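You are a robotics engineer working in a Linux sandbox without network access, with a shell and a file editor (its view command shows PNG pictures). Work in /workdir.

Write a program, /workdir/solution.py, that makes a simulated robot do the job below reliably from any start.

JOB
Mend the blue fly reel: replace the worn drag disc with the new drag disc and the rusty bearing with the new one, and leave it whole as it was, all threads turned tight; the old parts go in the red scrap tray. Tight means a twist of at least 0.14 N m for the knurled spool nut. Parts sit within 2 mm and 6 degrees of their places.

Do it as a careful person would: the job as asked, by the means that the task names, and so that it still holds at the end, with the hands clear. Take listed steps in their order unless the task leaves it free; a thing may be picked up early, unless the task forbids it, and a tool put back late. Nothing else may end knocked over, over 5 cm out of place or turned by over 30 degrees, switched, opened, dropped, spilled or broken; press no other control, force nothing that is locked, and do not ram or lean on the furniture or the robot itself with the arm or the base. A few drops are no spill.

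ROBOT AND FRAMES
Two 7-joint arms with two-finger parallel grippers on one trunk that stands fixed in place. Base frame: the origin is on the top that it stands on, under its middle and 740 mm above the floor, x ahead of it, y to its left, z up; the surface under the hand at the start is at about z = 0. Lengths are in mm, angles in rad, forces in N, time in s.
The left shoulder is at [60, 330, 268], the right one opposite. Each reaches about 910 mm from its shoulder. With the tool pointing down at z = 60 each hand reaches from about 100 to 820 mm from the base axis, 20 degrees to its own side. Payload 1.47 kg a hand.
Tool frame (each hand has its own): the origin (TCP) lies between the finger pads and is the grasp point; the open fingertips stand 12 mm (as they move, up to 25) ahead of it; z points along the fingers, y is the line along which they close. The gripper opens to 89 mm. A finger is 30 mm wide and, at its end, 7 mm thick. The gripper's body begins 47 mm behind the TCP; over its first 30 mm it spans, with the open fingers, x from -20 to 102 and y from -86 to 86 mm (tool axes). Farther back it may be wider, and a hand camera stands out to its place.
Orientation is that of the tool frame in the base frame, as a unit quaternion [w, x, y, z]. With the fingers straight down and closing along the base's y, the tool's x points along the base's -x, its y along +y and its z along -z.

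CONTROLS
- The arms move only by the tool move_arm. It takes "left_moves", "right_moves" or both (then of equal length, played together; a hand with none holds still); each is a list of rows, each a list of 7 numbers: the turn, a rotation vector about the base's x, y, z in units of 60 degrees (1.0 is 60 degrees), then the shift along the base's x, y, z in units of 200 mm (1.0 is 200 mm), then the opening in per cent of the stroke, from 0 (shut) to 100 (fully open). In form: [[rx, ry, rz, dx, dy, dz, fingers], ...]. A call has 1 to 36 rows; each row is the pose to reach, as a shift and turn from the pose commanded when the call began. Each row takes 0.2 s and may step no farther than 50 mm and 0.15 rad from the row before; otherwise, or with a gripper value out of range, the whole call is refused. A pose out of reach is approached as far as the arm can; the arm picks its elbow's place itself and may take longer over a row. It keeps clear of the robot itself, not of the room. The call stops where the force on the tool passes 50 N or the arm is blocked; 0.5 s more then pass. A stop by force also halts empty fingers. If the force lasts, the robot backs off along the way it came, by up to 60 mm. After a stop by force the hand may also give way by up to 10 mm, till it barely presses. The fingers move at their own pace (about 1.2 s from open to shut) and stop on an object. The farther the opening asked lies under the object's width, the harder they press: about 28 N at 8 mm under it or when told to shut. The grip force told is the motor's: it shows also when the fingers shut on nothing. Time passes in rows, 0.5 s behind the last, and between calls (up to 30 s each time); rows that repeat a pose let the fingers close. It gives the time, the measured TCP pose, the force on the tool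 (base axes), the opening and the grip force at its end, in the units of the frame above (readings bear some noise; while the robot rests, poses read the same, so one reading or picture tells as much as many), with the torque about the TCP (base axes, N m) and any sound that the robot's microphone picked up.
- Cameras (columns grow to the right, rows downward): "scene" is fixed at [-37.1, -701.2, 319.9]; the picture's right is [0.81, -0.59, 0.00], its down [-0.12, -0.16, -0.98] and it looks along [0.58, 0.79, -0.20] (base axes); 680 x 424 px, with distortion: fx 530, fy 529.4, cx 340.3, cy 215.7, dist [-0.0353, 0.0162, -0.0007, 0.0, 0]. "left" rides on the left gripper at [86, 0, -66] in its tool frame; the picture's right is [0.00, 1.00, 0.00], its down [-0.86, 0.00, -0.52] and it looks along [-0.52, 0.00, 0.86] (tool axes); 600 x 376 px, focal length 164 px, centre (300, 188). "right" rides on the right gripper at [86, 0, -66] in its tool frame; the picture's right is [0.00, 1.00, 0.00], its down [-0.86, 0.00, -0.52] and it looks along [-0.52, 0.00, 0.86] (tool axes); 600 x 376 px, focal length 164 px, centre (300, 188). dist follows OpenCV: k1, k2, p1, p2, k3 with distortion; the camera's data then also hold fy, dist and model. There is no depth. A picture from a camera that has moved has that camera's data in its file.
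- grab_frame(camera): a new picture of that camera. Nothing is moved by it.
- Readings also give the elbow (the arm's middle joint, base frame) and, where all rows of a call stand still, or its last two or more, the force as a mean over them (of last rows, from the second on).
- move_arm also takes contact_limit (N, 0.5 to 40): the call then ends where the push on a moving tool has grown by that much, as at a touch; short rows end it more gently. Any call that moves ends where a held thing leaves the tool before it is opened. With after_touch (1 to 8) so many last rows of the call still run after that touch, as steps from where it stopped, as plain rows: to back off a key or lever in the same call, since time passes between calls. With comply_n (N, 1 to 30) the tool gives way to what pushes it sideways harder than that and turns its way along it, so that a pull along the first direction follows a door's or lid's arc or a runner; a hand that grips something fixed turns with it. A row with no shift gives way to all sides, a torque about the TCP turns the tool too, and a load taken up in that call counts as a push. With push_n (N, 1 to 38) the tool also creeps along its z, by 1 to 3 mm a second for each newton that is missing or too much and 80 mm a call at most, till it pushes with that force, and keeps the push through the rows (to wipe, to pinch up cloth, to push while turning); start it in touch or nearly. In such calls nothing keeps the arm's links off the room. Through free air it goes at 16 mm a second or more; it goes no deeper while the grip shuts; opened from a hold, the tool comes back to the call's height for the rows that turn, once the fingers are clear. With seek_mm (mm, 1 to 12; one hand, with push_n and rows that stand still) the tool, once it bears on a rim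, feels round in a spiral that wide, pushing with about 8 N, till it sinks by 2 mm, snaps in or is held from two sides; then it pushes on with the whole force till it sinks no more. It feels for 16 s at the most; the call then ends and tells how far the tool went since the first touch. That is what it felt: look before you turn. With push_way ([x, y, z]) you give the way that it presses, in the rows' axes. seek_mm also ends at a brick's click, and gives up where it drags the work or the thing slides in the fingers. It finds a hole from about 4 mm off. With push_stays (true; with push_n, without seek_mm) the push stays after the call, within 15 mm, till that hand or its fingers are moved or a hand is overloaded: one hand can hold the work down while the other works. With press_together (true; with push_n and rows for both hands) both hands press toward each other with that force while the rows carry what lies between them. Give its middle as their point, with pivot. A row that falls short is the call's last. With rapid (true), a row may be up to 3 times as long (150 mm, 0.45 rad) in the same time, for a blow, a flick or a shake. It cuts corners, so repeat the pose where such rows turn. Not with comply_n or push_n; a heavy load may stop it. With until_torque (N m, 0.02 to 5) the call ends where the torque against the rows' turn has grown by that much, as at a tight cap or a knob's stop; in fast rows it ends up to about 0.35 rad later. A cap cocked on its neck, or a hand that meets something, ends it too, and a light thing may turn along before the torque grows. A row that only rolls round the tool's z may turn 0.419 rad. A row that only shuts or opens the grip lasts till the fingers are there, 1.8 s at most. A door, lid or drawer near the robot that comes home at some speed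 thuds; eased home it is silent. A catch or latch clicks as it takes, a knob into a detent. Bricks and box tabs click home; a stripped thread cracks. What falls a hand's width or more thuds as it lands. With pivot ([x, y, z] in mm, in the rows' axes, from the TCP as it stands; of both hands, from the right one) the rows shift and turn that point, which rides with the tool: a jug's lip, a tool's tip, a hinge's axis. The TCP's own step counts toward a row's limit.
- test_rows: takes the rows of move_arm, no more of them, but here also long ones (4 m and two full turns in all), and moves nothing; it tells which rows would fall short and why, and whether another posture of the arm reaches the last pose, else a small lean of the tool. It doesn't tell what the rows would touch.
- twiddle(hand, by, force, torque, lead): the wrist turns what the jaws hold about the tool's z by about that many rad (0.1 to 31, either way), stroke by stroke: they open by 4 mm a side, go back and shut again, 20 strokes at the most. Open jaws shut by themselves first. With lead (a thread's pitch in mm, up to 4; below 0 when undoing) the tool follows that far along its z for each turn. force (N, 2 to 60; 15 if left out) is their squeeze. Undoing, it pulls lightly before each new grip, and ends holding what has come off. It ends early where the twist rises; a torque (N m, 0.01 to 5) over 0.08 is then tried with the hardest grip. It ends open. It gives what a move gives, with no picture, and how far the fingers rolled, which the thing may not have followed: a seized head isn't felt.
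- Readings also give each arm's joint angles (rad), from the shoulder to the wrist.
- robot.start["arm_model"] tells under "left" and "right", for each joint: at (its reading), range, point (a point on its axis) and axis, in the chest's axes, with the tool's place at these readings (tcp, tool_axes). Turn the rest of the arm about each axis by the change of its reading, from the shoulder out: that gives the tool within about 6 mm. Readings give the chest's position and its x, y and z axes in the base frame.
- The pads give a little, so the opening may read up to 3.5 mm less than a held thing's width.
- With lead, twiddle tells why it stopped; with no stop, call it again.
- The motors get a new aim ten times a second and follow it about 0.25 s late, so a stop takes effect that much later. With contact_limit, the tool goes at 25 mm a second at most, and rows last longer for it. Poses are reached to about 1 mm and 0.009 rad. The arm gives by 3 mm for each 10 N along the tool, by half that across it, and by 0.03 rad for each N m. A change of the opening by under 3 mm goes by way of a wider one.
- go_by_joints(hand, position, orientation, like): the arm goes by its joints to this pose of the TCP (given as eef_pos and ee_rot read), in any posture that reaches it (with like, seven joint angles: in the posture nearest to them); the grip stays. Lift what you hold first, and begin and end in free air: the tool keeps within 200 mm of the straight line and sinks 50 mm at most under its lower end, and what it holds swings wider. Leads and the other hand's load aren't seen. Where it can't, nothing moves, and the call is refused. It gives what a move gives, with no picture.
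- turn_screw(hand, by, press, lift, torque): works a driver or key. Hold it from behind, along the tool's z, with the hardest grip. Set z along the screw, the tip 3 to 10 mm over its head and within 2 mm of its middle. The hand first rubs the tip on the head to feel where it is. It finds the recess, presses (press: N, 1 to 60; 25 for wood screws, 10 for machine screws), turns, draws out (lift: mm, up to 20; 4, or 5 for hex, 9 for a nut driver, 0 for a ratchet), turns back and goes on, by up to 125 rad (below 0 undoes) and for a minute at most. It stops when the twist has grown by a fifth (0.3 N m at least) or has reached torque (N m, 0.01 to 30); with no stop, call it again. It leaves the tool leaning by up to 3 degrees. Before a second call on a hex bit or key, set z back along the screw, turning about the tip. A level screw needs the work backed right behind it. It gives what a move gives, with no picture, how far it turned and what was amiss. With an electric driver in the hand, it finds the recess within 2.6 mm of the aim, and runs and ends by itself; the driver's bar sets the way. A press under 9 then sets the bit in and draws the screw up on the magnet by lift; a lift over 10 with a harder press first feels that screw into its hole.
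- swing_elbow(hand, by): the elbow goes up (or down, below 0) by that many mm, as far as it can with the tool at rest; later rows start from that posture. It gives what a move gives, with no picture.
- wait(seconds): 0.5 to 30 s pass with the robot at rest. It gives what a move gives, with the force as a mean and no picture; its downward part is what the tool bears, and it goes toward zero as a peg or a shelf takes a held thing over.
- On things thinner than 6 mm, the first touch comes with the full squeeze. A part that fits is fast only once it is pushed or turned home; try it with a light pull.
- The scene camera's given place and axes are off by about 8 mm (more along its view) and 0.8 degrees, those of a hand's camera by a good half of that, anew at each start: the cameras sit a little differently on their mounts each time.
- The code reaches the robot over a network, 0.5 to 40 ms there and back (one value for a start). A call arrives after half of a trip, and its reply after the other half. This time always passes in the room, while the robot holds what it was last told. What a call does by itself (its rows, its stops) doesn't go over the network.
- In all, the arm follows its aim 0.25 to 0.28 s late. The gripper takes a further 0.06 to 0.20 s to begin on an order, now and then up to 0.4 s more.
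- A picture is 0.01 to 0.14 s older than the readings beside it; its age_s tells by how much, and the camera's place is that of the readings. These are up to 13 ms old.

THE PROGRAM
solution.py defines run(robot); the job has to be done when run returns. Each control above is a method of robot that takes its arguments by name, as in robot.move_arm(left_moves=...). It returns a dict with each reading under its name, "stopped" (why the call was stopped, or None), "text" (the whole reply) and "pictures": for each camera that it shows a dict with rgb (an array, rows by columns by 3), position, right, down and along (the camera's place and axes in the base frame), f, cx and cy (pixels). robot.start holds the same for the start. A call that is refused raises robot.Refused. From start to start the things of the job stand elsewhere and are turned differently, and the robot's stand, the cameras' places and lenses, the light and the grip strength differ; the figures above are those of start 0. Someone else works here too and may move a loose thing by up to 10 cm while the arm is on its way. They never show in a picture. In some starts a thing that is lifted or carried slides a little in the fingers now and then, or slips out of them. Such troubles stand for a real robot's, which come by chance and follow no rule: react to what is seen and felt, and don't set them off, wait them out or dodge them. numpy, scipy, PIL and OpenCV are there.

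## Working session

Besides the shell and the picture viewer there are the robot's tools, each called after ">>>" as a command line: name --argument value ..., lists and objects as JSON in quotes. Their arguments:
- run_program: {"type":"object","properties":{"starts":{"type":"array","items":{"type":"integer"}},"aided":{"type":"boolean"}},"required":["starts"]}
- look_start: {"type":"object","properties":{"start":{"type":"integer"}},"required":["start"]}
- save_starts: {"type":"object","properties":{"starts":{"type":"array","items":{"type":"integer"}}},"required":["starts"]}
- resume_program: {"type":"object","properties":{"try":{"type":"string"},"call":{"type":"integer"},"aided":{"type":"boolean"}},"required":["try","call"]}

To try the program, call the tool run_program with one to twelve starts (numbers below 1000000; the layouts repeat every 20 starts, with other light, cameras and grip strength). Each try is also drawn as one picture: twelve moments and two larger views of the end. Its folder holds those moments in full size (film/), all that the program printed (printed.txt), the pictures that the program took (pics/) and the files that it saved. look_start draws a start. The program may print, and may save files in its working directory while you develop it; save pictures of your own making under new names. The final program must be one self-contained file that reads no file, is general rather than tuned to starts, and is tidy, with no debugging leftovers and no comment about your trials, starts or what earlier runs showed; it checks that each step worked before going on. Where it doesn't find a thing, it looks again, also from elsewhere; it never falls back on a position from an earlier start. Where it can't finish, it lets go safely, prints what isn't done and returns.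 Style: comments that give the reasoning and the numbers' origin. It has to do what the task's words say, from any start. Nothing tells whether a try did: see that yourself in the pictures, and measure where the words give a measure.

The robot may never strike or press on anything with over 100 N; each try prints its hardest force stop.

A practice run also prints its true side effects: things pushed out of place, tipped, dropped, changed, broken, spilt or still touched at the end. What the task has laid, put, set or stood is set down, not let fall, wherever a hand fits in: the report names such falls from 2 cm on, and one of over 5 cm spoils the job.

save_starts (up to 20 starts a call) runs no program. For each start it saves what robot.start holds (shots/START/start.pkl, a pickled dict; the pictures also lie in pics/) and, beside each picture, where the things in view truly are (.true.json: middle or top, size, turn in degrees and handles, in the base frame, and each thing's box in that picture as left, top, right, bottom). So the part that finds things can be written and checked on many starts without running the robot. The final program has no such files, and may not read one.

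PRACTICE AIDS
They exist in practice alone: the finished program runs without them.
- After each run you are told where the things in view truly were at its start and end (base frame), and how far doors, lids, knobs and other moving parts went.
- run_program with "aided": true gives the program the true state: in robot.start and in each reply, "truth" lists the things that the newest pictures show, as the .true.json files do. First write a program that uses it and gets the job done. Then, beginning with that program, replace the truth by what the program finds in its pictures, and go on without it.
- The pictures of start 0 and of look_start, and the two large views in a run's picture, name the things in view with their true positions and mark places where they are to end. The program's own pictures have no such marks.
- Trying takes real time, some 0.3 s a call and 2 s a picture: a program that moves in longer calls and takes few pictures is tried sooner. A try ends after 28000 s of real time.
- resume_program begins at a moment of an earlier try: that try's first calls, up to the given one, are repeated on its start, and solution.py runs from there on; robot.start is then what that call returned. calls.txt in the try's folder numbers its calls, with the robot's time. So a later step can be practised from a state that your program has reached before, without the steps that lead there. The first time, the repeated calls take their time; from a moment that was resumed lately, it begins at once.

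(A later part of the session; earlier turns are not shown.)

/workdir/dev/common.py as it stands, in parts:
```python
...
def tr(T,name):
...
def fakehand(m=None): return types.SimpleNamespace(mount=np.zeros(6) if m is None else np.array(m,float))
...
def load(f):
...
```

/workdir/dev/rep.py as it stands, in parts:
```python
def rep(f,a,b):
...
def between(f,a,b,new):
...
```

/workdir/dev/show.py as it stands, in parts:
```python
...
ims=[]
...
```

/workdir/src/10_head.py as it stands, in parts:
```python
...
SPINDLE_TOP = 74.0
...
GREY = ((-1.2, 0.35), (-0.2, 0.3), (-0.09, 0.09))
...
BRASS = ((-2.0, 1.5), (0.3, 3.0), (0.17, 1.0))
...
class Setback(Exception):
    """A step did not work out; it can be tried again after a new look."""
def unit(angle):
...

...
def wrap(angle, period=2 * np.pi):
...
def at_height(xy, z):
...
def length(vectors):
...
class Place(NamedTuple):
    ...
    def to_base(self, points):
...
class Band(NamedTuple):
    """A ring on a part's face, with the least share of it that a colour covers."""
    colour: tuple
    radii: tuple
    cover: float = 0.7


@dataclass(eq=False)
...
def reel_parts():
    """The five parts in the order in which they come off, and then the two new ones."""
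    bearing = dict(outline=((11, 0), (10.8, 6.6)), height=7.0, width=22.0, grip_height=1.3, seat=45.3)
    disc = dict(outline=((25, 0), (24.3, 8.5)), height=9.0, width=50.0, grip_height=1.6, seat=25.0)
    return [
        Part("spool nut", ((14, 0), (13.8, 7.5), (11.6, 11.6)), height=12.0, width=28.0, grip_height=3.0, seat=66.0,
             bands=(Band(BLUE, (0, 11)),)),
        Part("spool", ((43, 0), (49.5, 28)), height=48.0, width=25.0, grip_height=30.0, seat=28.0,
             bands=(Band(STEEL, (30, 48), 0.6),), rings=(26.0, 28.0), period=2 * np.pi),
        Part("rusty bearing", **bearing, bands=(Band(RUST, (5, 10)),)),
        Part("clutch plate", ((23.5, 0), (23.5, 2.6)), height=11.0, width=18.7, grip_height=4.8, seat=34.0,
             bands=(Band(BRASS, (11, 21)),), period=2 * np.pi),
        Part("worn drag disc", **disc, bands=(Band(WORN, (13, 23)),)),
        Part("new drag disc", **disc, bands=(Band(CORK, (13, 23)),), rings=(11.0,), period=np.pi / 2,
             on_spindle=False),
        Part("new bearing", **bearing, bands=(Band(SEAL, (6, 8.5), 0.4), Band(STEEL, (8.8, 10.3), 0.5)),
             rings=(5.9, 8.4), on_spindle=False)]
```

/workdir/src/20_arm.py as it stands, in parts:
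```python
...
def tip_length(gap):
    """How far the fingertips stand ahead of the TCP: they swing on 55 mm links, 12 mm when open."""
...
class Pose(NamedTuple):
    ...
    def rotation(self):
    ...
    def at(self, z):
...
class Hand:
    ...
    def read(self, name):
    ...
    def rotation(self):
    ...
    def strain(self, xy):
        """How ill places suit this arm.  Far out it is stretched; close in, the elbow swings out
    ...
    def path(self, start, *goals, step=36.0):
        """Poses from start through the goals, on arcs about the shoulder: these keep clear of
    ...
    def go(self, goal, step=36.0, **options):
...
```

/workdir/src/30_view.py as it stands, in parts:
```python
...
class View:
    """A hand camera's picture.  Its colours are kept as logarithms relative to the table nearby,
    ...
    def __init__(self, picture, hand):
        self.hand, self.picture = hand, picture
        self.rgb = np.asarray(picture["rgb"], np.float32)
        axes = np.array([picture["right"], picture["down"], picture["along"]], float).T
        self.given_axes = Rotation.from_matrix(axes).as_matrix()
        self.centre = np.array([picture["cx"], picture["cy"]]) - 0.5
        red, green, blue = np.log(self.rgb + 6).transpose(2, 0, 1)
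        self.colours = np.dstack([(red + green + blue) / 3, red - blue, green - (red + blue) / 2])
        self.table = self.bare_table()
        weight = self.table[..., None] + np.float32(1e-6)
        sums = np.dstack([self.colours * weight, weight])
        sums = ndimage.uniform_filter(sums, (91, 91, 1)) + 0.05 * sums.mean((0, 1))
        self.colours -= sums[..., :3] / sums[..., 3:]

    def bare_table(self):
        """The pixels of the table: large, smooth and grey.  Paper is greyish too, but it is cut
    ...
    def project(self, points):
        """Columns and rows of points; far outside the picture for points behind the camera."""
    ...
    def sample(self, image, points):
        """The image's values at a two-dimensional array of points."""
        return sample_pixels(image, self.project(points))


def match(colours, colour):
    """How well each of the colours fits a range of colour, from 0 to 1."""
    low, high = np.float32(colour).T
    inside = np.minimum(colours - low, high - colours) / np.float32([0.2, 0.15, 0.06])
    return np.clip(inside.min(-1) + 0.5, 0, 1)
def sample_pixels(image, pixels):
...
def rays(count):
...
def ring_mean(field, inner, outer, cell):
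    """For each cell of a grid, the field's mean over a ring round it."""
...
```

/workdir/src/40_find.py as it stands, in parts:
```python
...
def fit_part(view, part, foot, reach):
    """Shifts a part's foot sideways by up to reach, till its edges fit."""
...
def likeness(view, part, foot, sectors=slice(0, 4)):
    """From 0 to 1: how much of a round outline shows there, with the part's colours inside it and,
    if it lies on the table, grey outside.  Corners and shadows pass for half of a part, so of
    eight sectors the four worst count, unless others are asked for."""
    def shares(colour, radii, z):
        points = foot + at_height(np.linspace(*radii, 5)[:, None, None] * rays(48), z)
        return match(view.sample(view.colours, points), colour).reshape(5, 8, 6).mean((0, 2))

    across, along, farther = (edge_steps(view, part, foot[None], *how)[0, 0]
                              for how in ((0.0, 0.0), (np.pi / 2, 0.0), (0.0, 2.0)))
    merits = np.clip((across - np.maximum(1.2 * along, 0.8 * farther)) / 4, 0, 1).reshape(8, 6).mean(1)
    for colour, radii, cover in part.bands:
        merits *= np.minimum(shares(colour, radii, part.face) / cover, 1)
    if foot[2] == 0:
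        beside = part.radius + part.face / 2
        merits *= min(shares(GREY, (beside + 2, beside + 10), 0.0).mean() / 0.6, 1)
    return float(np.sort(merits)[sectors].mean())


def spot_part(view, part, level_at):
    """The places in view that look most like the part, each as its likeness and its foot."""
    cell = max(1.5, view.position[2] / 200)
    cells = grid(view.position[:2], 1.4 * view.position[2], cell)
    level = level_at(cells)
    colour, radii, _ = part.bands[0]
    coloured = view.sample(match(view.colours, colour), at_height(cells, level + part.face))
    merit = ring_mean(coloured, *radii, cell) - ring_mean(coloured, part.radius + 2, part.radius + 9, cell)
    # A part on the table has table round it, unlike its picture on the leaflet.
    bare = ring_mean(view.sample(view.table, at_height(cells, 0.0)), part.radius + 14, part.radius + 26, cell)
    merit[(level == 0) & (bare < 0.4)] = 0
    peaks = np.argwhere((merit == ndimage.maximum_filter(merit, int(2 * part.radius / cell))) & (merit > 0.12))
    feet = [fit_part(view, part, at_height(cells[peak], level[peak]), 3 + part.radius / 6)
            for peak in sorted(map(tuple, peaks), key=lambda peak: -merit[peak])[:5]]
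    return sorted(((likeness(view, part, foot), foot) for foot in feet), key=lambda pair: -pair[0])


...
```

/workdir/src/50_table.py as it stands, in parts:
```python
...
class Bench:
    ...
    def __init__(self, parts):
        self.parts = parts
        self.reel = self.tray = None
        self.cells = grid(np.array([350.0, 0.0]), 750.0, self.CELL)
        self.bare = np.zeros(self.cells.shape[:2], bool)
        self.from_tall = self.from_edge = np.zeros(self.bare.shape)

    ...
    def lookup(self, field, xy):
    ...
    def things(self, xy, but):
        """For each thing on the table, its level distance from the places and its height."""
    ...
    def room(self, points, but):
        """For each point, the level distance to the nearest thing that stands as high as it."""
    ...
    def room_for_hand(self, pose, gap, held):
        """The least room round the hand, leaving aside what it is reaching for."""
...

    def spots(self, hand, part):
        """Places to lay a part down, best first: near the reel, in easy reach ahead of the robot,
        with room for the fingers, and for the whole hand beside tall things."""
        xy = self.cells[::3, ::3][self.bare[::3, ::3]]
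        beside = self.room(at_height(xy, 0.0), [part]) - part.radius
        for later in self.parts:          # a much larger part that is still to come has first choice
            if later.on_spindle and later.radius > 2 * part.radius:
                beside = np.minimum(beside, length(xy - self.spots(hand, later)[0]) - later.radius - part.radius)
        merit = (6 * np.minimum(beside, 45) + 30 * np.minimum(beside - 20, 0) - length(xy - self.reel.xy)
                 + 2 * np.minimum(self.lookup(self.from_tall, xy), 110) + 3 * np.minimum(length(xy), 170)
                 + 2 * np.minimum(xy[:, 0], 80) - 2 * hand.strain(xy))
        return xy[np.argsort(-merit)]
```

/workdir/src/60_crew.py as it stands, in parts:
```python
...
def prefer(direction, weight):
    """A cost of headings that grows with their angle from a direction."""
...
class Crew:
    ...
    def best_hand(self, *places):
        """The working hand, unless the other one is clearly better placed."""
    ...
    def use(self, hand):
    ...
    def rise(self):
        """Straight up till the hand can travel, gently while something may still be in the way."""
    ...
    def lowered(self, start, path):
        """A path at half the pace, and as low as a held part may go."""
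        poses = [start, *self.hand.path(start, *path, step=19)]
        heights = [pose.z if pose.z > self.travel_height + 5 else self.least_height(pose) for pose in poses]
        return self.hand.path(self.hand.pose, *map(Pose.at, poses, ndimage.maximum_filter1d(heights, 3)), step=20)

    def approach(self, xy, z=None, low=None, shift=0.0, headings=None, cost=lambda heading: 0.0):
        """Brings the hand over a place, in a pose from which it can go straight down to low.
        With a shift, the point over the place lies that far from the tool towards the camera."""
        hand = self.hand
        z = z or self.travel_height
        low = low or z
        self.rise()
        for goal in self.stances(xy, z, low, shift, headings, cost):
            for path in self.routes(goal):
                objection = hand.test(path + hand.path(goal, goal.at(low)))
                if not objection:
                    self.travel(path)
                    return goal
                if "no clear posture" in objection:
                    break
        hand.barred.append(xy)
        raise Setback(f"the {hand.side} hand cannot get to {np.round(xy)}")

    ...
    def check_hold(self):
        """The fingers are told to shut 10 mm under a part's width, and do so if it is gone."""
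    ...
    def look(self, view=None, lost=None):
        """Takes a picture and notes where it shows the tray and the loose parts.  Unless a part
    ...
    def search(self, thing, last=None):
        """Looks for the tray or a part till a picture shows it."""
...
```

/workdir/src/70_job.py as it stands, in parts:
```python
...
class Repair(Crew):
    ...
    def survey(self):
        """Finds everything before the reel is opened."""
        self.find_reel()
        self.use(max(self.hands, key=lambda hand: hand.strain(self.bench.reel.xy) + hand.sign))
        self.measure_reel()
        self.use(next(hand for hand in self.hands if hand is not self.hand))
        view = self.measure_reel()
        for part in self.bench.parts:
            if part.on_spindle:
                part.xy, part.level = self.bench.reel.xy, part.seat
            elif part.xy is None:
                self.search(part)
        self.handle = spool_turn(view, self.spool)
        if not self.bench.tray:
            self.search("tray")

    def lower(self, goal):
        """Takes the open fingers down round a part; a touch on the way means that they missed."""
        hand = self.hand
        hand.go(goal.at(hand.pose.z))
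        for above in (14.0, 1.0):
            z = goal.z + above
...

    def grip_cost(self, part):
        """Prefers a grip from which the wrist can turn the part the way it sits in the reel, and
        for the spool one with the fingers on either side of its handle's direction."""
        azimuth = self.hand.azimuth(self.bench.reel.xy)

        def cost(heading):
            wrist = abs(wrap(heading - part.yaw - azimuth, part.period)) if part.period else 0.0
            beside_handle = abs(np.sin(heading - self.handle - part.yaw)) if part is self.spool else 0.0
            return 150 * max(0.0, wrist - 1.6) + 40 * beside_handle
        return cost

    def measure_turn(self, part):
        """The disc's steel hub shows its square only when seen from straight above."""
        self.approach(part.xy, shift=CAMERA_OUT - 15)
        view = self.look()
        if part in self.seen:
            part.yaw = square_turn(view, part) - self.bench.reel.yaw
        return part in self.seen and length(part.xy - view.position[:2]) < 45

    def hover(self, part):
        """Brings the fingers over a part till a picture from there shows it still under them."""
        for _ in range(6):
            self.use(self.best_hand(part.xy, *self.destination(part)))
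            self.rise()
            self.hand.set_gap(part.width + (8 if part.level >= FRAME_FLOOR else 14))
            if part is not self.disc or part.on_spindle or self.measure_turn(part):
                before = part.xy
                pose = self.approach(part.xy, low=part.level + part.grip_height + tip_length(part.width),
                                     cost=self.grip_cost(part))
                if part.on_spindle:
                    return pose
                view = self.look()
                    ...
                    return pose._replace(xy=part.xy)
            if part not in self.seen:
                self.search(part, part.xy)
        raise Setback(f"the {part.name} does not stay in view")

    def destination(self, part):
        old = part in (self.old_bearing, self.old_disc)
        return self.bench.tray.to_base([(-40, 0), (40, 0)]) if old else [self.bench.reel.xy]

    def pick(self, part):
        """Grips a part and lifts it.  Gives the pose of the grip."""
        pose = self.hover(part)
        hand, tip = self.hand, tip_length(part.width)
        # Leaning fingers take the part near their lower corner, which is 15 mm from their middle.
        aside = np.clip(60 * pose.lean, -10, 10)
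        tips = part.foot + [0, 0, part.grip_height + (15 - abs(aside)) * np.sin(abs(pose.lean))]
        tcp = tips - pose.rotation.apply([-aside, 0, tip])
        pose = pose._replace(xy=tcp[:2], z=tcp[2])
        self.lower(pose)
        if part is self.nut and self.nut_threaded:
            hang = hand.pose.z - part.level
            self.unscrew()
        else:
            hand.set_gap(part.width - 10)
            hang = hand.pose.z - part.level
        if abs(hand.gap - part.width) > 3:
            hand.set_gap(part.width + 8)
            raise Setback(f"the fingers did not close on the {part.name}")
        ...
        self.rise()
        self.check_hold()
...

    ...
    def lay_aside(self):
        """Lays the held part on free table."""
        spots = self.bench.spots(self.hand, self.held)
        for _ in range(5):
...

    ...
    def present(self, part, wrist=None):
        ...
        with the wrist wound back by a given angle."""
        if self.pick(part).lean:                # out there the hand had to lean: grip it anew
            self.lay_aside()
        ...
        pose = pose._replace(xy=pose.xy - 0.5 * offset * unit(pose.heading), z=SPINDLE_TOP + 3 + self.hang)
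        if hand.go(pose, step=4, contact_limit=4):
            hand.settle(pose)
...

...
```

View /workdir/pics/drops.png

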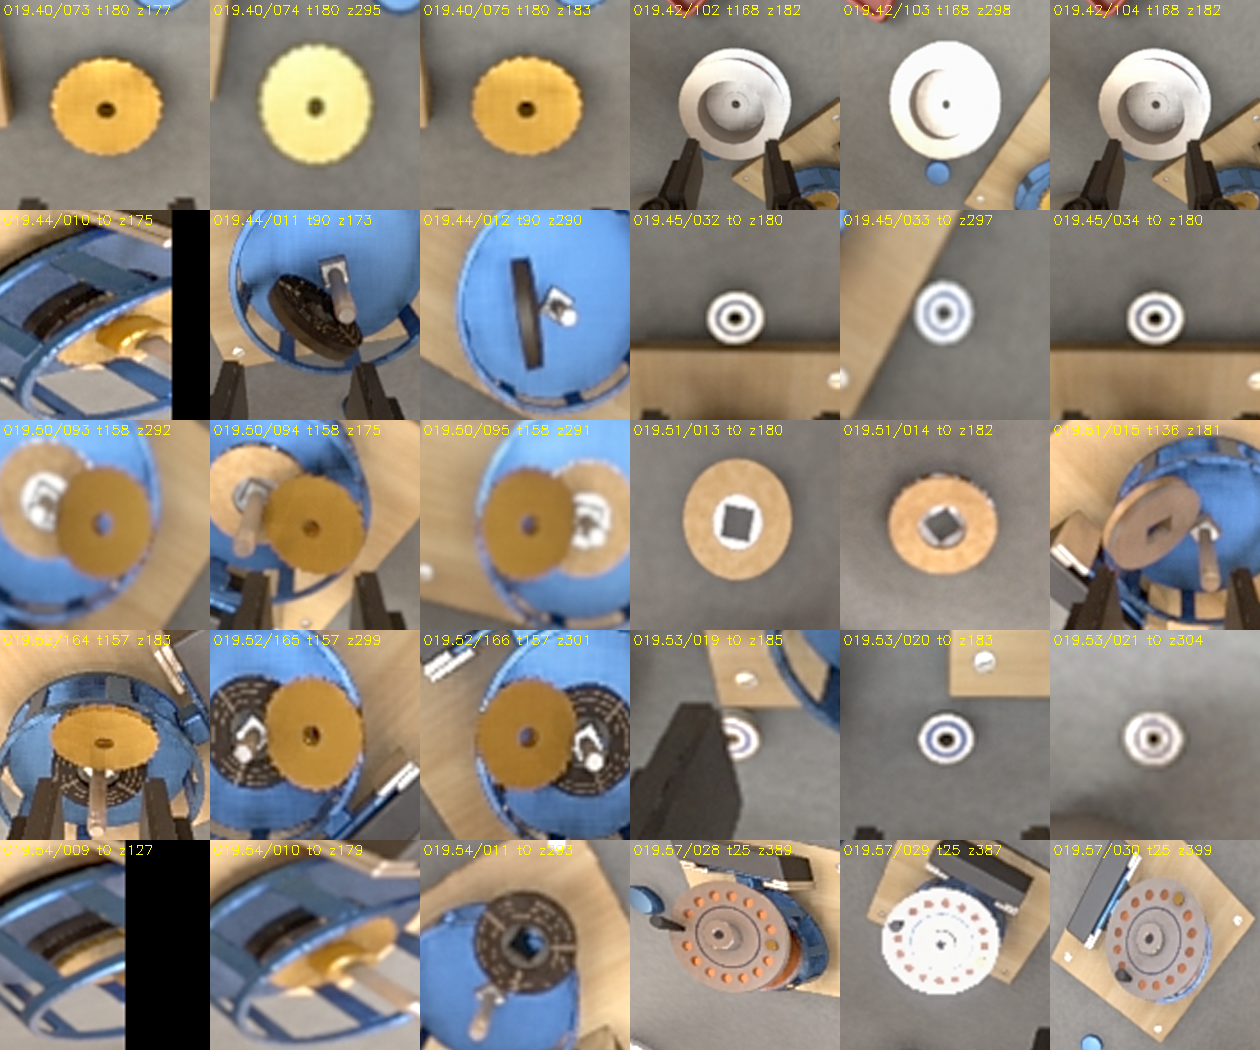

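```bash
cd /workdir; python - <<'EOF'
import re,glob,numpy as np
A=[]
for f in sorted(glob.glob('runs/01[0279]_*/log.txt')):
    for l in open(f):
        m=re.search(r'(present|look_at_tray) HELD true offset \[(.*), (.*)\] dz (\S+) tilt (\S+)',l)
        if m:
            v=[float(x) for x in m.groups()[1:]]; A.append(v)
            if abs(v[0])>2 or abs(v[2])>1.3 or v[3]>2: print(f[5:16],l.strip()[:100])
print(len(A),np.median(np.abs(A),0))
EOF
python dev/show.py pics/c56.png clutch:019.56/017 clutch:019.56/018 clutch:019.56/019 clutch:019.56/020 clutch:019.40/073 clutch:019.40/074
```

```text
010_start9/ [265 601] PIC v025 present HELD true offset [0.6, -0.3] dz -1.6 tilt 0 yaw -3.0
017_start24 [105 329] PIC v009 look_at_tray HELD true offset [0.5, 0.1] dz -3.0 tilt 0 yaw -165.0
017_start24 [388 757] PIC v034 present HELD true offset [2.8, -0.1] dz 0.5 tilt 179 yaw -64.0
019_start48 [187 421] PIC v024 look_at_tray HELD true offset [0.7, -0.2] dz 1.8 tilt 0 yaw 166.0
019_start52 [122 360] PIC v012 look_at_tray HELD true offset [2.3, -0.2] dz 3.7 tilt 0 yaw 165.0
194 [0.6 0.2 0.3 0. ]
```

View /workdir/pics/c56.png

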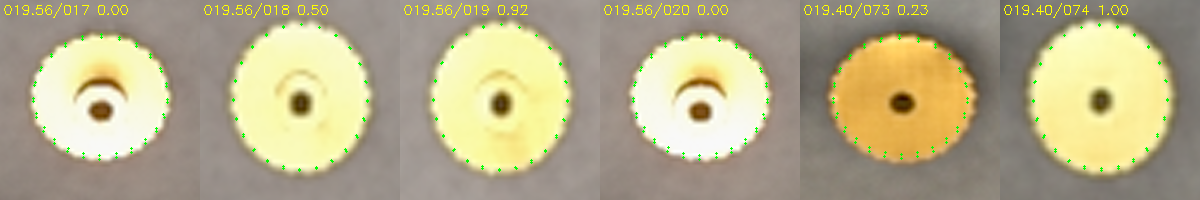

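```bash
cd /workdir; python - <<'EOF'
exec(open('/workdir/dev/common.py').read())
for k in ('017','018','019'):
    P=load(f'runs/019_start56/v{k}.pkl'); v=View(P,fakehand(P['mount'])); t=tr(P['truth'],'clutch plate')
    pts=at_height(np.array(t['centre'][:2])+np.linspace(11,21,5)[:,None,None]*rays(48),2.6)
    print(np.percentile(v.sample(v.rgb,pts).reshape(-1,3),[5,50,95],axis=0).tolist(),np.percentile(v.sample(v.colours,pts).reshape(-1,3),[5,50,95],axis=0).round(2).tolist())
EOF
dev/sg 019_start56 214 250 150 | grep -v 'sees\| n1 '; cat dev/t_data.py
```

```text
[[251.522021484375, 211.903515625, 105.20561523437502], [254.955078125, 254.76123046875, 219.859375], [255.0, 255.0, 246.81611328125]] [[0.42, -0.15, 0.03], [0.74, -0.03, 0.08], [0.79, 0.68, 0.29]]
[[253.16884765625, 249.384912109375, 142.97900390625], [255.0, 254.7333984375, 163.5048828125], [255.0, 255.0, 186.35644531249997]] [[0.55, 0.18, 0.16], [0.61, 0.3, 0.22], [0.64, 0.43, 0.27]]
[[246.671484375, 229.59912109375, 108.200048828125], [254.7431640625, 253.8466796875, 143.64794921875], [255.0, 255.0, 168.778125]] [[0.37, 0.28, 0.21], [0.5, 0.42, 0.28], [0.56, 0.67, 0.34]]
[214 509]   . l n20 [393.8, 128.9, 230.7] h-87 F [0.4, -0.5, 0.3] g 32.5  
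[215 511]   . l n5 [404.7, 145.5, 230.4] h-120 F [-0.7, -0.9, -0.2] g 32.5  
[220 516]   . l n9 [379.3, 101.7, 112.6] h-60 F [0.3, 0.6, -0.8] g 32.5  
[222 517] SEARCH left clutch plate [379, 103]
[224 522]   . l n16 [343.5, 66.5, 229.1] h45 F [0, -0.6, -0.8] g 32.5  
[228 529]   . l n20 [394.9, 131.7, 229.5] h-93 F [0.6, 0.1, -0.3] g 32.5  
[229 530]   . l n4 [402.6, 146.3, 229.3] h-120 F [-0.2, -0.6, -0.2] g 32.5  
[234 535]   . l n9 [378.6, 103.4, 111.9] h-60 F [0.9, -1.5, 0.3] g 32.5  
[236 536] SEARCH left clutch plate [379, 103]
[238 541]   . l n16 [344.3, 66.6, 230.8] h45 F [0, 0.3, 0] g 32.5  
[242 548]   . l n20 [395.5, 132.6, 229.4] h-93 F [-0.5, 0.4, 0.6] g 32.5  
[243 549]   . l n4 [404.1, 145.6, 229.7] h-120 F [0.1, -0.3, -0.6] g 32.5  
[248 554]   . l n9 [379.1, 101.2, 112.5] h-60 F [-1.1, -0.2, -1] g 32.5  
[250 556] SEARCH left clutch plate [379, 102]
exec(open('/workdir/dev/common.py').read())
from collections import defaultdict
def state(P):
    parts=reel_parts(); b=Bench(parts)
    for p,(n,on,xy,lv) in zip(parts,P['parts']): p.on_spindle,p.xy,p.level=on,xy,lv
    b.reel=P['reel'] and Place(*P['reel']); b.tray=P['tray'] and Place(*P['tray'])
    return b
if __name__=='__main__':
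    good=defaultdict(list); bad=defaultdict(list)
    for f in sorted(sum((glob.glob(a+'/v*.pkl') for a in sys.argv[1:]),[])):
        P=load(f); v=View(P,fakehand(P['mount'])); b=state(P); nm=f.split('/')[1].replace('_start','.')+'/'+f[-7:-4]
        if not P['truth']: continue
        for p in b.parts:
            if p.on_spindle or p.name==P['held']: continue
            t=tr(P['truth'],TN.get(p.name,p.name))
            c=spot_part(v,p,b.level_at); tol=25 if not np.any(P['mount']) else 10
            ok=[l for l,ft in c if t and length(ft[:2]-t['centre'][:2])<tol]
            if t and length(v.position[:2]-t['centre'][:2])<1.0*v.position[2] and v.shows(np.array(t['centre'])+at_height(p.radius*rays(8),p.height/2)) and not (P['held'] and length(v.project(np.array(t['centre']))-[300,200])<70): good[p.name].append((max(ok,default=0),nm,int(v.position[2])))
            for l,ft in c:
                if l>0.2 and not(t and length(ft[:2]-t['centre'][:2])<tol):
                    o=min([x for x in P['truth'] if 'centre' in x],key=lambda x:length(ft[:2]-x['centre'][:2]))
                    bad[p.name].append((l,nm,o['name'][-9:] if length(ft[:2]-o['centre'][:2])<30 else str(np.round(ft[:2])),int(ft[2])))
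    for n in good:
        print('==',n,len(good[n]),'median %.2f'%np.median([g[0] for g in good[n]]))
        print('  low :',' '.join('%.2f:%s@%d'%g for g in sorted(good[n])[:10]))
        print('  false:',' '.join('%.2f:%s=%s@%d'%g for g in sorted(bad[n],reverse=True)[:10]))
```

```bash
cd /workdir; cat > /tmp/e.py <<'EOF'
import sys; sys.path.insert(0,'/workdir/dev')
from rep import *
rep('src/10_head.py','''    cover: float = 0.7
''','''    cover: float = 0.7
    shiny: bool = False       # whether the lamp's glare can wipe the colour out
''')
rep('src/10_head.py','Band(BRASS, (11, 21))','Band(BRASS, (11, 21), shiny=True)')
rep('src/30_view.py','''        self.table = self.bare_table()
''','''        self.glare = np.float32(self.rgb[..., 1] > 248)
        self.table = self.bare_table()
''')
rep('src/30_view.py','''        return sample_pixels(image, self.project(points))
''','''        return sample_pixels(image, self.project(points))

    def coloured(self, band, points):
        """How well each of the points shows a band's colour."""
        return np.maximum(match(self.sample(self.colours, points), band.colour),
                          band.shiny * self.sample(self.glare, points))
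''')
between('src/40_find.py','    def shares(','    across, along','''    def shares(band, z):
        points = foot + at_height(np.linspace(*band.radii, 5)[:, None, None] * rays(48), z)
        return view.coloured(band, points).reshape(5, 8, 6).mean((0, 2)) / band.cover

''')
rep('src/40_find.py','''    for colour, radii, cover in part.bands:
        merits *= np.minimum(shares(colour, radii, part.face) / cover, 1)''','''    for band in part.bands:
        merits *= np.minimum(shares(band, part.face), 1)''')
rep('src/40_find.py','min(shares(GREY, (beside + 2, beside + 10), 0.0).mean() / 0.6, 1)','min(shares(Band(GREY, (beside + 2, beside + 10), 0.6), 0.0).mean(), 1)')
rep('src/40_find.py','''    colour, radii, _ = part.bands[0]
    coloured = view.sample(match(view.colours, colour), at_height(cells, level + part.face))
    merit = ring_mean(coloured, *radii, cell)''','''    band = part.bands[0]
    coloured = view.coloured(band, at_height(cells, level + part.face))
    merit = ring_mean(coloured, *band.radii, cell)''')
between('src/50_table.py','\n    def spots',None,'''
    def spots(self, part, strain):
        """Places to lay a part down, best first: near the reel, in easy reach ahead of the robot,
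        with room for the fingers, and for the whole hand beside tall things."""
        xy = self.cells[::3, ::3][self.bare[::3, ::3]]
        beside = self.room(at_height(xy, 0.0), [part]) - part.radius
        for other, spot in self.kept.items():
            if other is not part:
                beside = np.minimum(beside, length(xy - spot) - other.radius - part.radius)
        merit = (6 * np.minimum(beside, 45) + 30 * np.minimum(beside - 20, 0) - length(xy - self.reel.xy)
                 + 2 * np.minimum(self.lookup(self.from_tall, xy), 110) + 3 * np.minimum(length(xy), 170)
                 + 2 * np.minimum(xy[:, 0], 80) - 2 * strain(xy))
        return xy[np.argsort(-merit)]


''')
rep('src/50_table.py','''        self.reel = self.tray = None
''','''        self.reel = self.tray = None
        self.kept = {}            # places that are kept free, and for which part
''')
rep('src/70_job.py','self.bench.spots(self.hand, self.held)','self.bench.spots(self.held, self.hand.strain)')
rep('src/70_job.py','''            self.search("tray")

''','''            self.search("tray")
        self.bench.kept[self.spool] = self.best_spot(self.spool)        # it needs the most room

    def best_spot(self, part):
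        return self.bench.spots(part, lambda xy: np.minimum(*(hand.strain(xy) for hand in self.hands)))[0]

''')
between('src/70_job.py','    def grip_cost','    def measure_turn','''    def grip_cost(self, part, blind):
        """Prefers a grip from which the wrist can turn the part the way it sits in the reel, for
        the spool one with the fingers on either side of its handle's direction, and a heading
        unlike those from which the camera has failed to see the part."""
        azimuth = self.hand.azimuth(self.bench.reel.xy)

        def cost(heading):
            wrist = abs(wrap(heading - part.yaw - azimuth, part.period)) if part.period else 0.0
            beside_handle = abs(np.sin(heading - self.handle - part.yaw)) if part is self.spool else 0.0
            return (150 * max(0.0, wrist - 1.6) + 40 * beside_handle
                    + 100 * sum(abs(wrap(heading - other)) < 0.9 for other in blind))
        return cost

''')
rep('src/70_job.py','''        for _ in range(6):
            self.use(self.best_hand(''','''        blind = []
        for _ in range(6):
            self.use(self.best_hand(''')
rep('src/70_job.py','cost=self.grip_cost(part))','cost=self.grip_cost(part, blind))')
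rep('src/70_job.py','''            if part not in self.seen:
                self.search(part, part.xy)
''','''            if part not in self.seen:
                blind.append(self.hand.pose.heading)
                self.search(part, part.xy)
''')
between('src/70_job.py','    def destination','        self.lower(pose)\n        if part is self.nut','''    def destination(self, part):
        """The places to which the hand may have to take a part."""
        if part in (self.old_bearing, self.old_disc):
            return self.bench.tray.to_base([(-40, 0), (40, 0)])
        return [self.best_spot(part) if part.on_spindle else self.bench.reel.xy]

    def pick(self, part):
        """Grips a part and lifts it.  Tells whether it is in the middle of upright fingers."""
        pose = self.hover(part)
        hand, tip = self.hand, tip_length(part.width)

        def grip(aside):
            tips = part.foot + [0, 0, part.grip_height + (15 - abs(aside)) * np.sin(abs(pose.lean))]
            tcp = tips - pose.rotation.apply([-aside, 0, tip])
            return pose._replace(xy=tcp[:2], z=tcp[2])

        # The fingers' corners are 15 mm from their middle.  Leaning fingers take the part near the
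        # lower corner, and upright ones stand aside if something is in the way.
        aside = np.clip(60 * pose.lean, -10, 10) or max(
            (0, 5, -5, 10, -10), key=lambda aside: min(self.bench.room_for_hand(grip(aside), hand.gap, part), 4))
        pose = grip(aside)
''')
rep('src/70_job.py','''        self.rise()
        self.check_hold()
        return pose

    def unscrew''','''        self.rise()
        self.check_hold()
        return aside == 0

    def unscrew''')
between('src/70_job.py','        if self.pick(part).lean:','        if hand.go(pose, step=4','''        if not self.pick(part):                 # an awkward grip is changed on free table
            self.lay_aside()
            self.pick(part)
        hand, xy = self.hand, self.bench.reel.xy
        expected = hand.position - [0, 0, self.hang]
        offset = (fit_part(hand.look(), part, expected, 12.0) - expected)[:2] @ unit(hand.pose.heading)
        self.check_hold()
        if abs(offset) > 3.5:
            raise Setback(f"the {part.name} sits {abs(offset):.0f} mm off in the fingers")
        headings = np.arange(0, 6.2, part.period) - part.yaw if part.period else None
        cost = prefer(hand.azimuth(xy) + (wrist or 0), 100 if wrist else 0)
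        pose = self.approach(xy, low=part.seat + self.hang, shift=offset / 2, headings=headings, cost=cost)
        pose = pose.at(SPINDLE_TOP + 3 + self.hang)
''')
rep('src/60_crew.py','''        """A path at half the pace, and as low as a held part may go."""
        poses = [start, *self.hand.path(start, *path, step=19)]
''','''        """A path as low as a held part may go."""
        poses = [start, *self.hand.path(start, *path, step=19)]
''')
rep('src/60_crew.py','ndimage.maximum_filter1d(heights, 3)), step=20)','ndimage.maximum_filter1d(heights, 3)), step=30)')
EOF
python /tmp/e.py; dev/build.sh; python dev/t_data.py runs/019_start56 runs/017_start3[0-4] | grep -A2 'clutch' | cut -c1-330
```

```text
1429 solution.py
== clutch plate 60 median 1.00
  low : 0.83:017.31/015@184 0.86:019.56/012@179 0.87:017.34/017@178 0.89:017.31/016@186 0.92:017.30/014@172 0.96:017.30/018@172 1.00:017.31/013@184 1.00:017.31/014@186 1.00:017.31/017@184 1.00:017.32/017@180
  false: 
```

>>> run_program --starts '[41,43,46,47,49,55,58,59,62,64,65,71]' --aided true

```text
start 41: the program ran to its end; ended at 828 s after 327 calls; force stops 0; side effects: none; picture: runs/020_start41/film.png
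truly, at the start (base frame, mm): new drag disc middle [225.0, -166.0, 5.0], turned -175.0 degrees; new bearing middle [218.0, -255.0, 4.0], turned -37.0 degrees; reel spool middle [248.0, 0.0, 52.0], turned -90.0 degrees; knurled spool nut middle [248.0, 0.0, 72.0], turned -90.0 degrees; red scrap tray top [348.0, 300.0, 4.0], turned -93.0 degrees; reel leaflet middle [499.0, -112.0, 133.0], turned -80.0 degrees; scrap tray middle [348.0, 300.0, 11.0], turned -93.0 degrees; reel oil bottle middle [578.0, -520.0, 48.0], turned -90.0 degrees
truly, at the end (base frame, mm): reel spool middle [248.0, 0.0, 52.0], turned -89.0 degrees; knurled spool nut middle [248.0, 0.0, 72.0], turned 89.0 degrees; worn drag disc middle [348.0, 283.0, 9.0], turned -56.0 degrees; rusty bearing middle [352.0, 334.0, 8.0], turned 0.0 degrees; red scrap tray top [348.0, 300.0, 4.0], turned -93.0 degrees
Trying again: the fingers did not close on the new drag disc.
The reel is mended and the old parts are in the tray.

start 43: the simulator could not run this start; take another

start 46: the program ran to its end; ended at 1045 s after 391 calls; force stops 0; side effects: none; picture: runs/020_start46/film.png
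truly, at the start (base frame, mm): new drag disc middle [153.0, -232.0, 5.0], turned -149.0 degrees; new bearing middle [258.0, -230.0, 4.0], turned -36.0 degrees; reel spool middle [148.0, -50.0, 52.0], turned -90.0 degrees; knurled spool nut middle [148.0, -50.0, 72.0], turned -90.0 degrees; red scrap tray top [248.0, 250.0, 4.0], turned -93.0 degrees; reel leaflet middle [401.0, -141.0, 133.0], turned -92.0 degrees; reel oil bottle middle [478.0, -570.0, 48.0], turned -90.0 degrees; reel cleaner bottle middle [498.0, -660.0, 70.0], turned -90.0 degrees; scrap tray middle [248.0, 250.0, 11.0], turned -93.0 degrees
truly, at the end (base frame, mm): reel spool middle [148.0, -50.0, 52.0], turned -90.0 degrees; knurled spool nut middle [148.0, -50.0, 72.0], turned -16.0 degrees; worn drag disc middle [250.0, 270.0, 9.0], turned 75.0 degrees; rusty bearing middle [250.0, 217.0, 8.0], turned -105.0 degrees; red scrap tray top [248.0, 250.0, 4.0], turned -93.0 degrees; reel leaflet middle [401.0, -141.0, 133.0], turned -92.0 degrees
Trying again: the left hand cannot get to [249. 284.].
The reel is mended and the old parts are in the tray.

start 47: the program ran to its end; ended at 779 s after 287 calls; force stops 0; side effects: none; picture: runs/020_start47/film.png
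truly, at the start (base frame, mm): new drag disc middle [692.0, -156.0, 5.0], turned -63.0 degrees; new bearing middle [682.0, 201.0, 4.0], turned 44.0 degrees; reel spool middle [500.0, 48.0, 52.0], turned 0.0 degrees; knurled spool nut middle [500.0, 48.0, 72.0], turned 0.0 degrees; red scrap tray top [200.0, 148.0, 4.0], turned -3.0 degrees; reel leaflet middle [529.0, 353.0, 133.0], turned -2.0 degrees; scrap tray middle [200.0, 148.0, 11.0], turned -3.0 degrees
truly, at the end (base frame, mm): reel spool middle [500.0, 47.0, 52.0], turned 0.0 degrees; knurled spool nut middle [500.0, 48.0, 72.0], turned -176.0 degrees; worn drag disc middle [218.0, 150.0, 9.0], turned 0.0 degrees; rusty bearing middle [167.0, 151.0, 8.0], turned 90.0 degrees; red scrap tray top [200.0, 148.0, 4.0], turned -3.0 degrees; reel leaflet middle [529.0, 353.0, 133.0], turned -2.0 degrees
The reel is mended and the old parts are in the tray.

start 49: the program ran to its end; ended at 784 s after 298 calls; force stops 0; side effects: none; picture: runs/020_start49/film.png
truly, at the start (base frame, mm): new drag disc middle [536.0, -94.0, 5.0], turned -89.0 degrees; new bearing middle [735.0, -30.0, 4.0], turned -24.0 degrees; reel spool middle [500.0, 48.0, 52.0], turned 0.0 degrees; knurled spool nut middle [500.0, 48.0, 72.0], turned 0.0 degrees; red scrap tray top [200.0, 148.0, 4.0], turned -3.0 degrees; reel leaflet middle [425.0, 336.0, 133.0], turned 2.0 degrees; scrap tray middle [200.0, 148.0, 11.0], turned -3.0 degrees
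truly, at the end (base frame, mm): new drag disc middle [500.0, 48.0, 30.0], turned -90.0 degrees; new bearing middle [500.0, 48.0, 49.0], turned -8.0 degrees; reel spool middle [500.0, 48.0, 52.0], turned 0.0 degrees; knurled spool nut middle [500.0, 48.0, 72.0], turned -121.0 degrees; worn drag disc middle [216.0, 149.0, 9.0], turned 75.0 degrees; rusty bearing middle [165.0, 152.0, 8.0], turned 90.0 degrees; red scrap tray top [200.0, 148.0, 4.0], turned -3.0 degrees; reel leaflet middle [425.0, 336.0, 133.0], turned 2.0 degrees
The reel is mended and the old parts are in the tray.

start 55: the program ran to its end; ended at 770 s after 415 calls; force stops 0; side effects: none; picture: runs/020_start55/film.png
truly, at the start (base frame, mm): new drag disc middle [420.0, -309.0, 5.0], turned -50.0 degrees; new bearing middle [450.0, -232.0, 4.0], turned 90.0 degrees; reel spool middle [298.0, -100.0, 52.0], turned -90.0 degrees; knurled spool nut middle [298.0, -100.0, 72.0], turned -90.0 degrees; red scrap tray top [398.0, 200.0, 4.0], turned -93.0 degrees; reel leaflet middle [596.0, -151.0, 133.0], turned -88.0 degrees; scrap tray middle [398.0, 200.0, 11.0], turned -93.0 degrees
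truly, at the end (base frame, mm): new drag disc middle [298.0, -100.0, 30.0], turned 0.0 degrees; clutch plate middle [298.0, -100.0, 40.0], turned -93.0 degrees; new bearing middle [317.0, -109.0, 41.0], turned 115.0 degrees; reel spool middle [274.0, 75.0, 24.0], turned -90.0 degrees; knurled spool nut middle [170.0, -76.0, 6.0], turned -15.0 degrees; worn drag disc middle [398.0, 183.0, 9.0], turned -90.0 degrees; rusty bearing middle [401.0, 234.0, 8.0], turned -75.0 degrees; red scrap tray top [398.0, 200.0, 4.0], turned -93.0 degrees
Trying again: the new bearing has left the fingers.
Trying again: the fingers met something on their way down.
Trying again: the fingers met something on their way down.
Trying again: the fingers met something on their way down.
Trying again: the fingers met something on their way down.
Trying again: the fingers met something on their way down.
Trying again: the fingers met something on their way down.
Stopped: no attempt with the new bearing worked. Not done: fit the new bearing, fit the spool, tighten the spool nut, turn back the spool.

start 58: the program ran to its end; ended at 440 s after 173 calls; force stops 0; side effects: none; picture: runs/020_start58/film.png
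truly, at the start (base frame, mm): new drag disc middle [30.0, -135.0, 5.0], turned 3.0 degrees; new bearing middle [215.0, -99.0, 4.0], turned -77.0 degrees; reel spool middle [198.0, 50.0, 52.0], turned -90.0 degrees; knurled spool nut middle [198.0, 50.0, 72.0], turned -90.0 degrees; red scrap tray top [298.0, 350.0, 4.0], turned -93.0 degrees; reel leaflet middle [446.0, -48.0, 133.0], turned -101.0 degrees; scrap tray middle [298.0, 350.0, 11.0], turned -93.0 degrees
truly, at the end (base frame, mm): new drag disc middle [30.0, -135.0, 5.0], turned 3.0 degrees; clutch plate middle [155.0, -90.0, 6.0], turned -90.0 degrees; reel spool middle [441.0, 285.0, 24.0], turned -45.0 degrees; knurled spool nut middle [290.0, 194.0, 6.0], turned -30.0 degrees; worn drag disc middle [301.0, 366.0, 9.0], turned -75.0 degrees; rusty bearing middle [297.0, 315.0, 8.0], turned -49.0 degrees; red scrap tray top [298.0, 350.0, 4.0], turned -93.0 degrees
CRASH , line 577, in edge_steps
    origins = feet[:, None] + at_height(beyond * pixel * around, 0.0)
              ~~~~~~~~~~~~~~^~~~~~~~~~~~~~~~~~~~~~~~~~~~~~~~~~~~~~~~~
numpy._core._exceptions._ArrayMemoryError: Unable to allocate 5.52 GiB for an array with shape (5148361, 48, 3) and data type float64

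start 59: the program ran to its end; ended at 818 s after 311 calls; force stops 0; side effects: none; picture: runs/020_start59/film.png
truly, at the start (base frame, mm): new drag disc middle [292.0, -300.0, 5.0], turned -70.0 degrees; new bearing middle [154.0, -187.0, 4.0], turned -7.0 degrees; reel spool middle [248.0, -150.0, 52.0], turned -90.0 degrees; knurled spool nut middle [248.0, -150.0, 72.0], turned -90.0 degrees; red scrap tray top [348.0, 150.0, 4.0], turned -93.0 degrees; reel leaflet middle [524.0, -126.0, 133.0], turned -92.0 degrees; scrap tray middle [348.0, 150.0, 11.0], turned -93.0 degrees
truly, at the end (base frame, mm): reel spool middle [248.0, -150.0, 52.0], turned -90.0 degrees; knurled spool nut middle [248.0, -150.0, 72.0], turned -74.0 degrees; worn drag disc middle [348.0, 134.0, 9.0], turned -75.0 degrees; rusty bearing middle [351.0, 185.0, 8.0], turned 0.0 degrees; red scrap tray top [348.0, 150.0, 4.0], turned -93.0 degrees
The reel is mended and the old parts are in the tray.

start 62: the program ran to its end; ended at 687 s after 318 calls; force stops 0; side effects: none; picture: runs/020_start62/film.png
truly, at the start (base frame, mm): new drag disc middle [197.0, -309.0, 5.0], turned -26.0 degrees; new bearing middle [12.0, -176.0, 4.0], turned -146.0 degrees; reel spool middle [198.0, -100.0, 52.0], turned -90.0 degrees; knurled spool nut middle [198.0, -100.0, 72.0], turned -90.0 degrees; red scrap tray top [298.0, 200.0, 4.0], turned -93.0 degrees; reel leaflet middle [479.0, -121.0, 133.0], turned -93.0 degrees; reel oil bottle middle [528.0, -620.0, 48.0], turned -90.0 degrees; reel cleaner bottle middle [548.0, -710.0, 70.0], turned -90.0 degrees; scrap tray middle [298.0, 200.0, 11.0], turned -93.0 degrees
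truly, at the end (base frame, mm): new drag disc middle [198.0, -100.0, 30.0], turned -90.0 degrees; clutch plate middle [198.0, -100.0, 40.0], turned -90.0 degrees; new bearing middle [198.0, -100.0, 49.0], turned 163.0 degrees; reel spool middle [301.0, 243.0, 40.0], turned -42.0 degrees; knurled spool nut middle [275.0, 45.0, 6.0], turned 0.0 degrees; worn drag disc middle [297.0, 180.0, 9.0], turned -89.0 degrees; red scrap tray top [298.0, 200.0, 4.0], turned -93.0 degrees
Trying again: the fingers did not close on the new bearing.
Trying again: the spool has left the fingers.
Stopped: the spool is nowhere to be seen. Not done: fit the spool, tighten the spool nut, turn back the spool.

start 64: the program ran to its end; ended at 813 s after 305 calls; force stops 0; side effects: none; picture: runs/020_start64/film.png
truly, at the start (base frame, mm): new drag disc middle [309.0, -347.0, 5.0], turned 78.0 degrees; new bearing middle [229.0, -182.0, 4.0], turned 145.0 degrees; reel spool middle [298.0, 0.0, 52.0], turned -90.0 degrees; knurled spool nut middle [298.0, 0.0, 72.0], turned -90.0 degrees; red scrap tray top [398.0, 300.0, 4.0], turned -93.0 degrees; reel leaflet middle [551.0, -153.0, 133.0], turned -90.0 degrees; scrap tray middle [398.0, 300.0, 11.0], turned -93.0 degrees
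truly, at the end (base frame, mm): reel spool middle [298.0, 0.0, 52.0], turned -89.0 degrees; knurled spool nut middle [298.0, 0.0, 72.0], turned -58.0 degrees; worn drag disc middle [398.0, 283.0, 9.0], turned -75.0 degrees; rusty bearing middle [402.0, 334.0, 8.0], turned -76.0 degrees; red scrap tray top [398.0, 300.0, 4.0], turned -93.0 degrees
The reel is mended and the old parts are in the tray.

start 65: the program ran to its end; ended at 676 s after 332 calls; force stops 0; side effects: none; picture: runs/020_start65/film.png
truly, at the start (base frame, mm): new drag disc middle [158.0, -33.0, 5.0], turned -132.0 degrees; new bearing middle [283.0, -166.0, 4.0], turned 69.0 degrees; reel spool middle [298.0, 0.0, 52.0], turned -90.0 degrees; knurled spool nut middle [298.0, 0.0, 72.0], turned -90.0 degrees; red scrap tray top [398.0, 300.0, 4.0], turned -93.0 degrees; reel leaflet middle [524.0, -162.0, 133.0], turned -97.0 degrees; scrap tray middle [398.0, 300.0, 11.0], turned -93.0 degrees
truly, at the end (base frame, mm): reel spool middle [298.0, 0.0, 52.0], turned -89.0 degrees; knurled spool nut middle [384.0, 223.0, 14.0], turned 174.0 degrees; worn drag disc middle [402.0, 282.0, 9.0], turned -83.0 degrees; rusty bearing middle [403.0, 335.0, 8.0], turned -74.0 degrees; red scrap tray top [398.0, 300.0, 4.0], turned -93.0 degrees; reel leaflet middle [524.0, -162.0, 133.0], turned -97.0 degrees
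Trying again: the spool nut has left the fingers.
Stopped: the spool nut is nowhere to be seen. Not done: tighten the spool nut, turn back the spool.

start 71: the program ran to its end; ended at 894 s after 476 calls; force stops 0; side effects: none; picture: runs/020_start71/film.png
truly, at the start (base frame, mm): new drag disc middle [351.0, -136.0, 5.0], turned -100.0 degrees; new bearing middle [228.0, -153.0, 4.0], turned -62.0 degrees; reel spool middle [248.0, 50.0, 52.0], turned -90.0 degrees; knurled spool nut middle [248.0, 50.0, 72.0], turned -90.0 degrees; red scrap tray top [348.0, 350.0, 4.0], turned -93.0 degrees; reel leaflet middle [531.0, 12.0, 133.0], turned -86.0 degrees; scrap tray middle [348.0, 350.0, 11.0], turned -93.0 degrees
truly, at the end (base frame, mm): new drag disc middle [351.0, -136.0, 5.0], turned -100.0 degrees; new bearing middle [228.0, -153.0, 4.0], turned -62.0 degrees; reel spool middle [248.0, 50.0, 52.0], turned -90.0 degrees; knurled spool nut middle [275.0, -90.0, 6.0], turned -31.0 degrees; red scrap tray top [348.0, 350.0, 4.0], turned -93.0 degrees
Trying again: the spool has left the fingers.
Trying again: the spool does not stay in view.
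Trying again: the spool does not stay in view.
Trying again: the spool does not stay in view.
Trying again: the spool does not stay in view.
Trying again: the spool does not stay in view.
Trying again: the spool does not stay in view.
Stopped: no attempt with the spool worked. Not done: take off the spool, scrap the rusty bearing, take off the clutch plate, scrap the worn drag disc, fit the new drag disc, fit the clutch plate, fit the new bearing, fit the spool, tighten the spool nut, turn back the spool.
```

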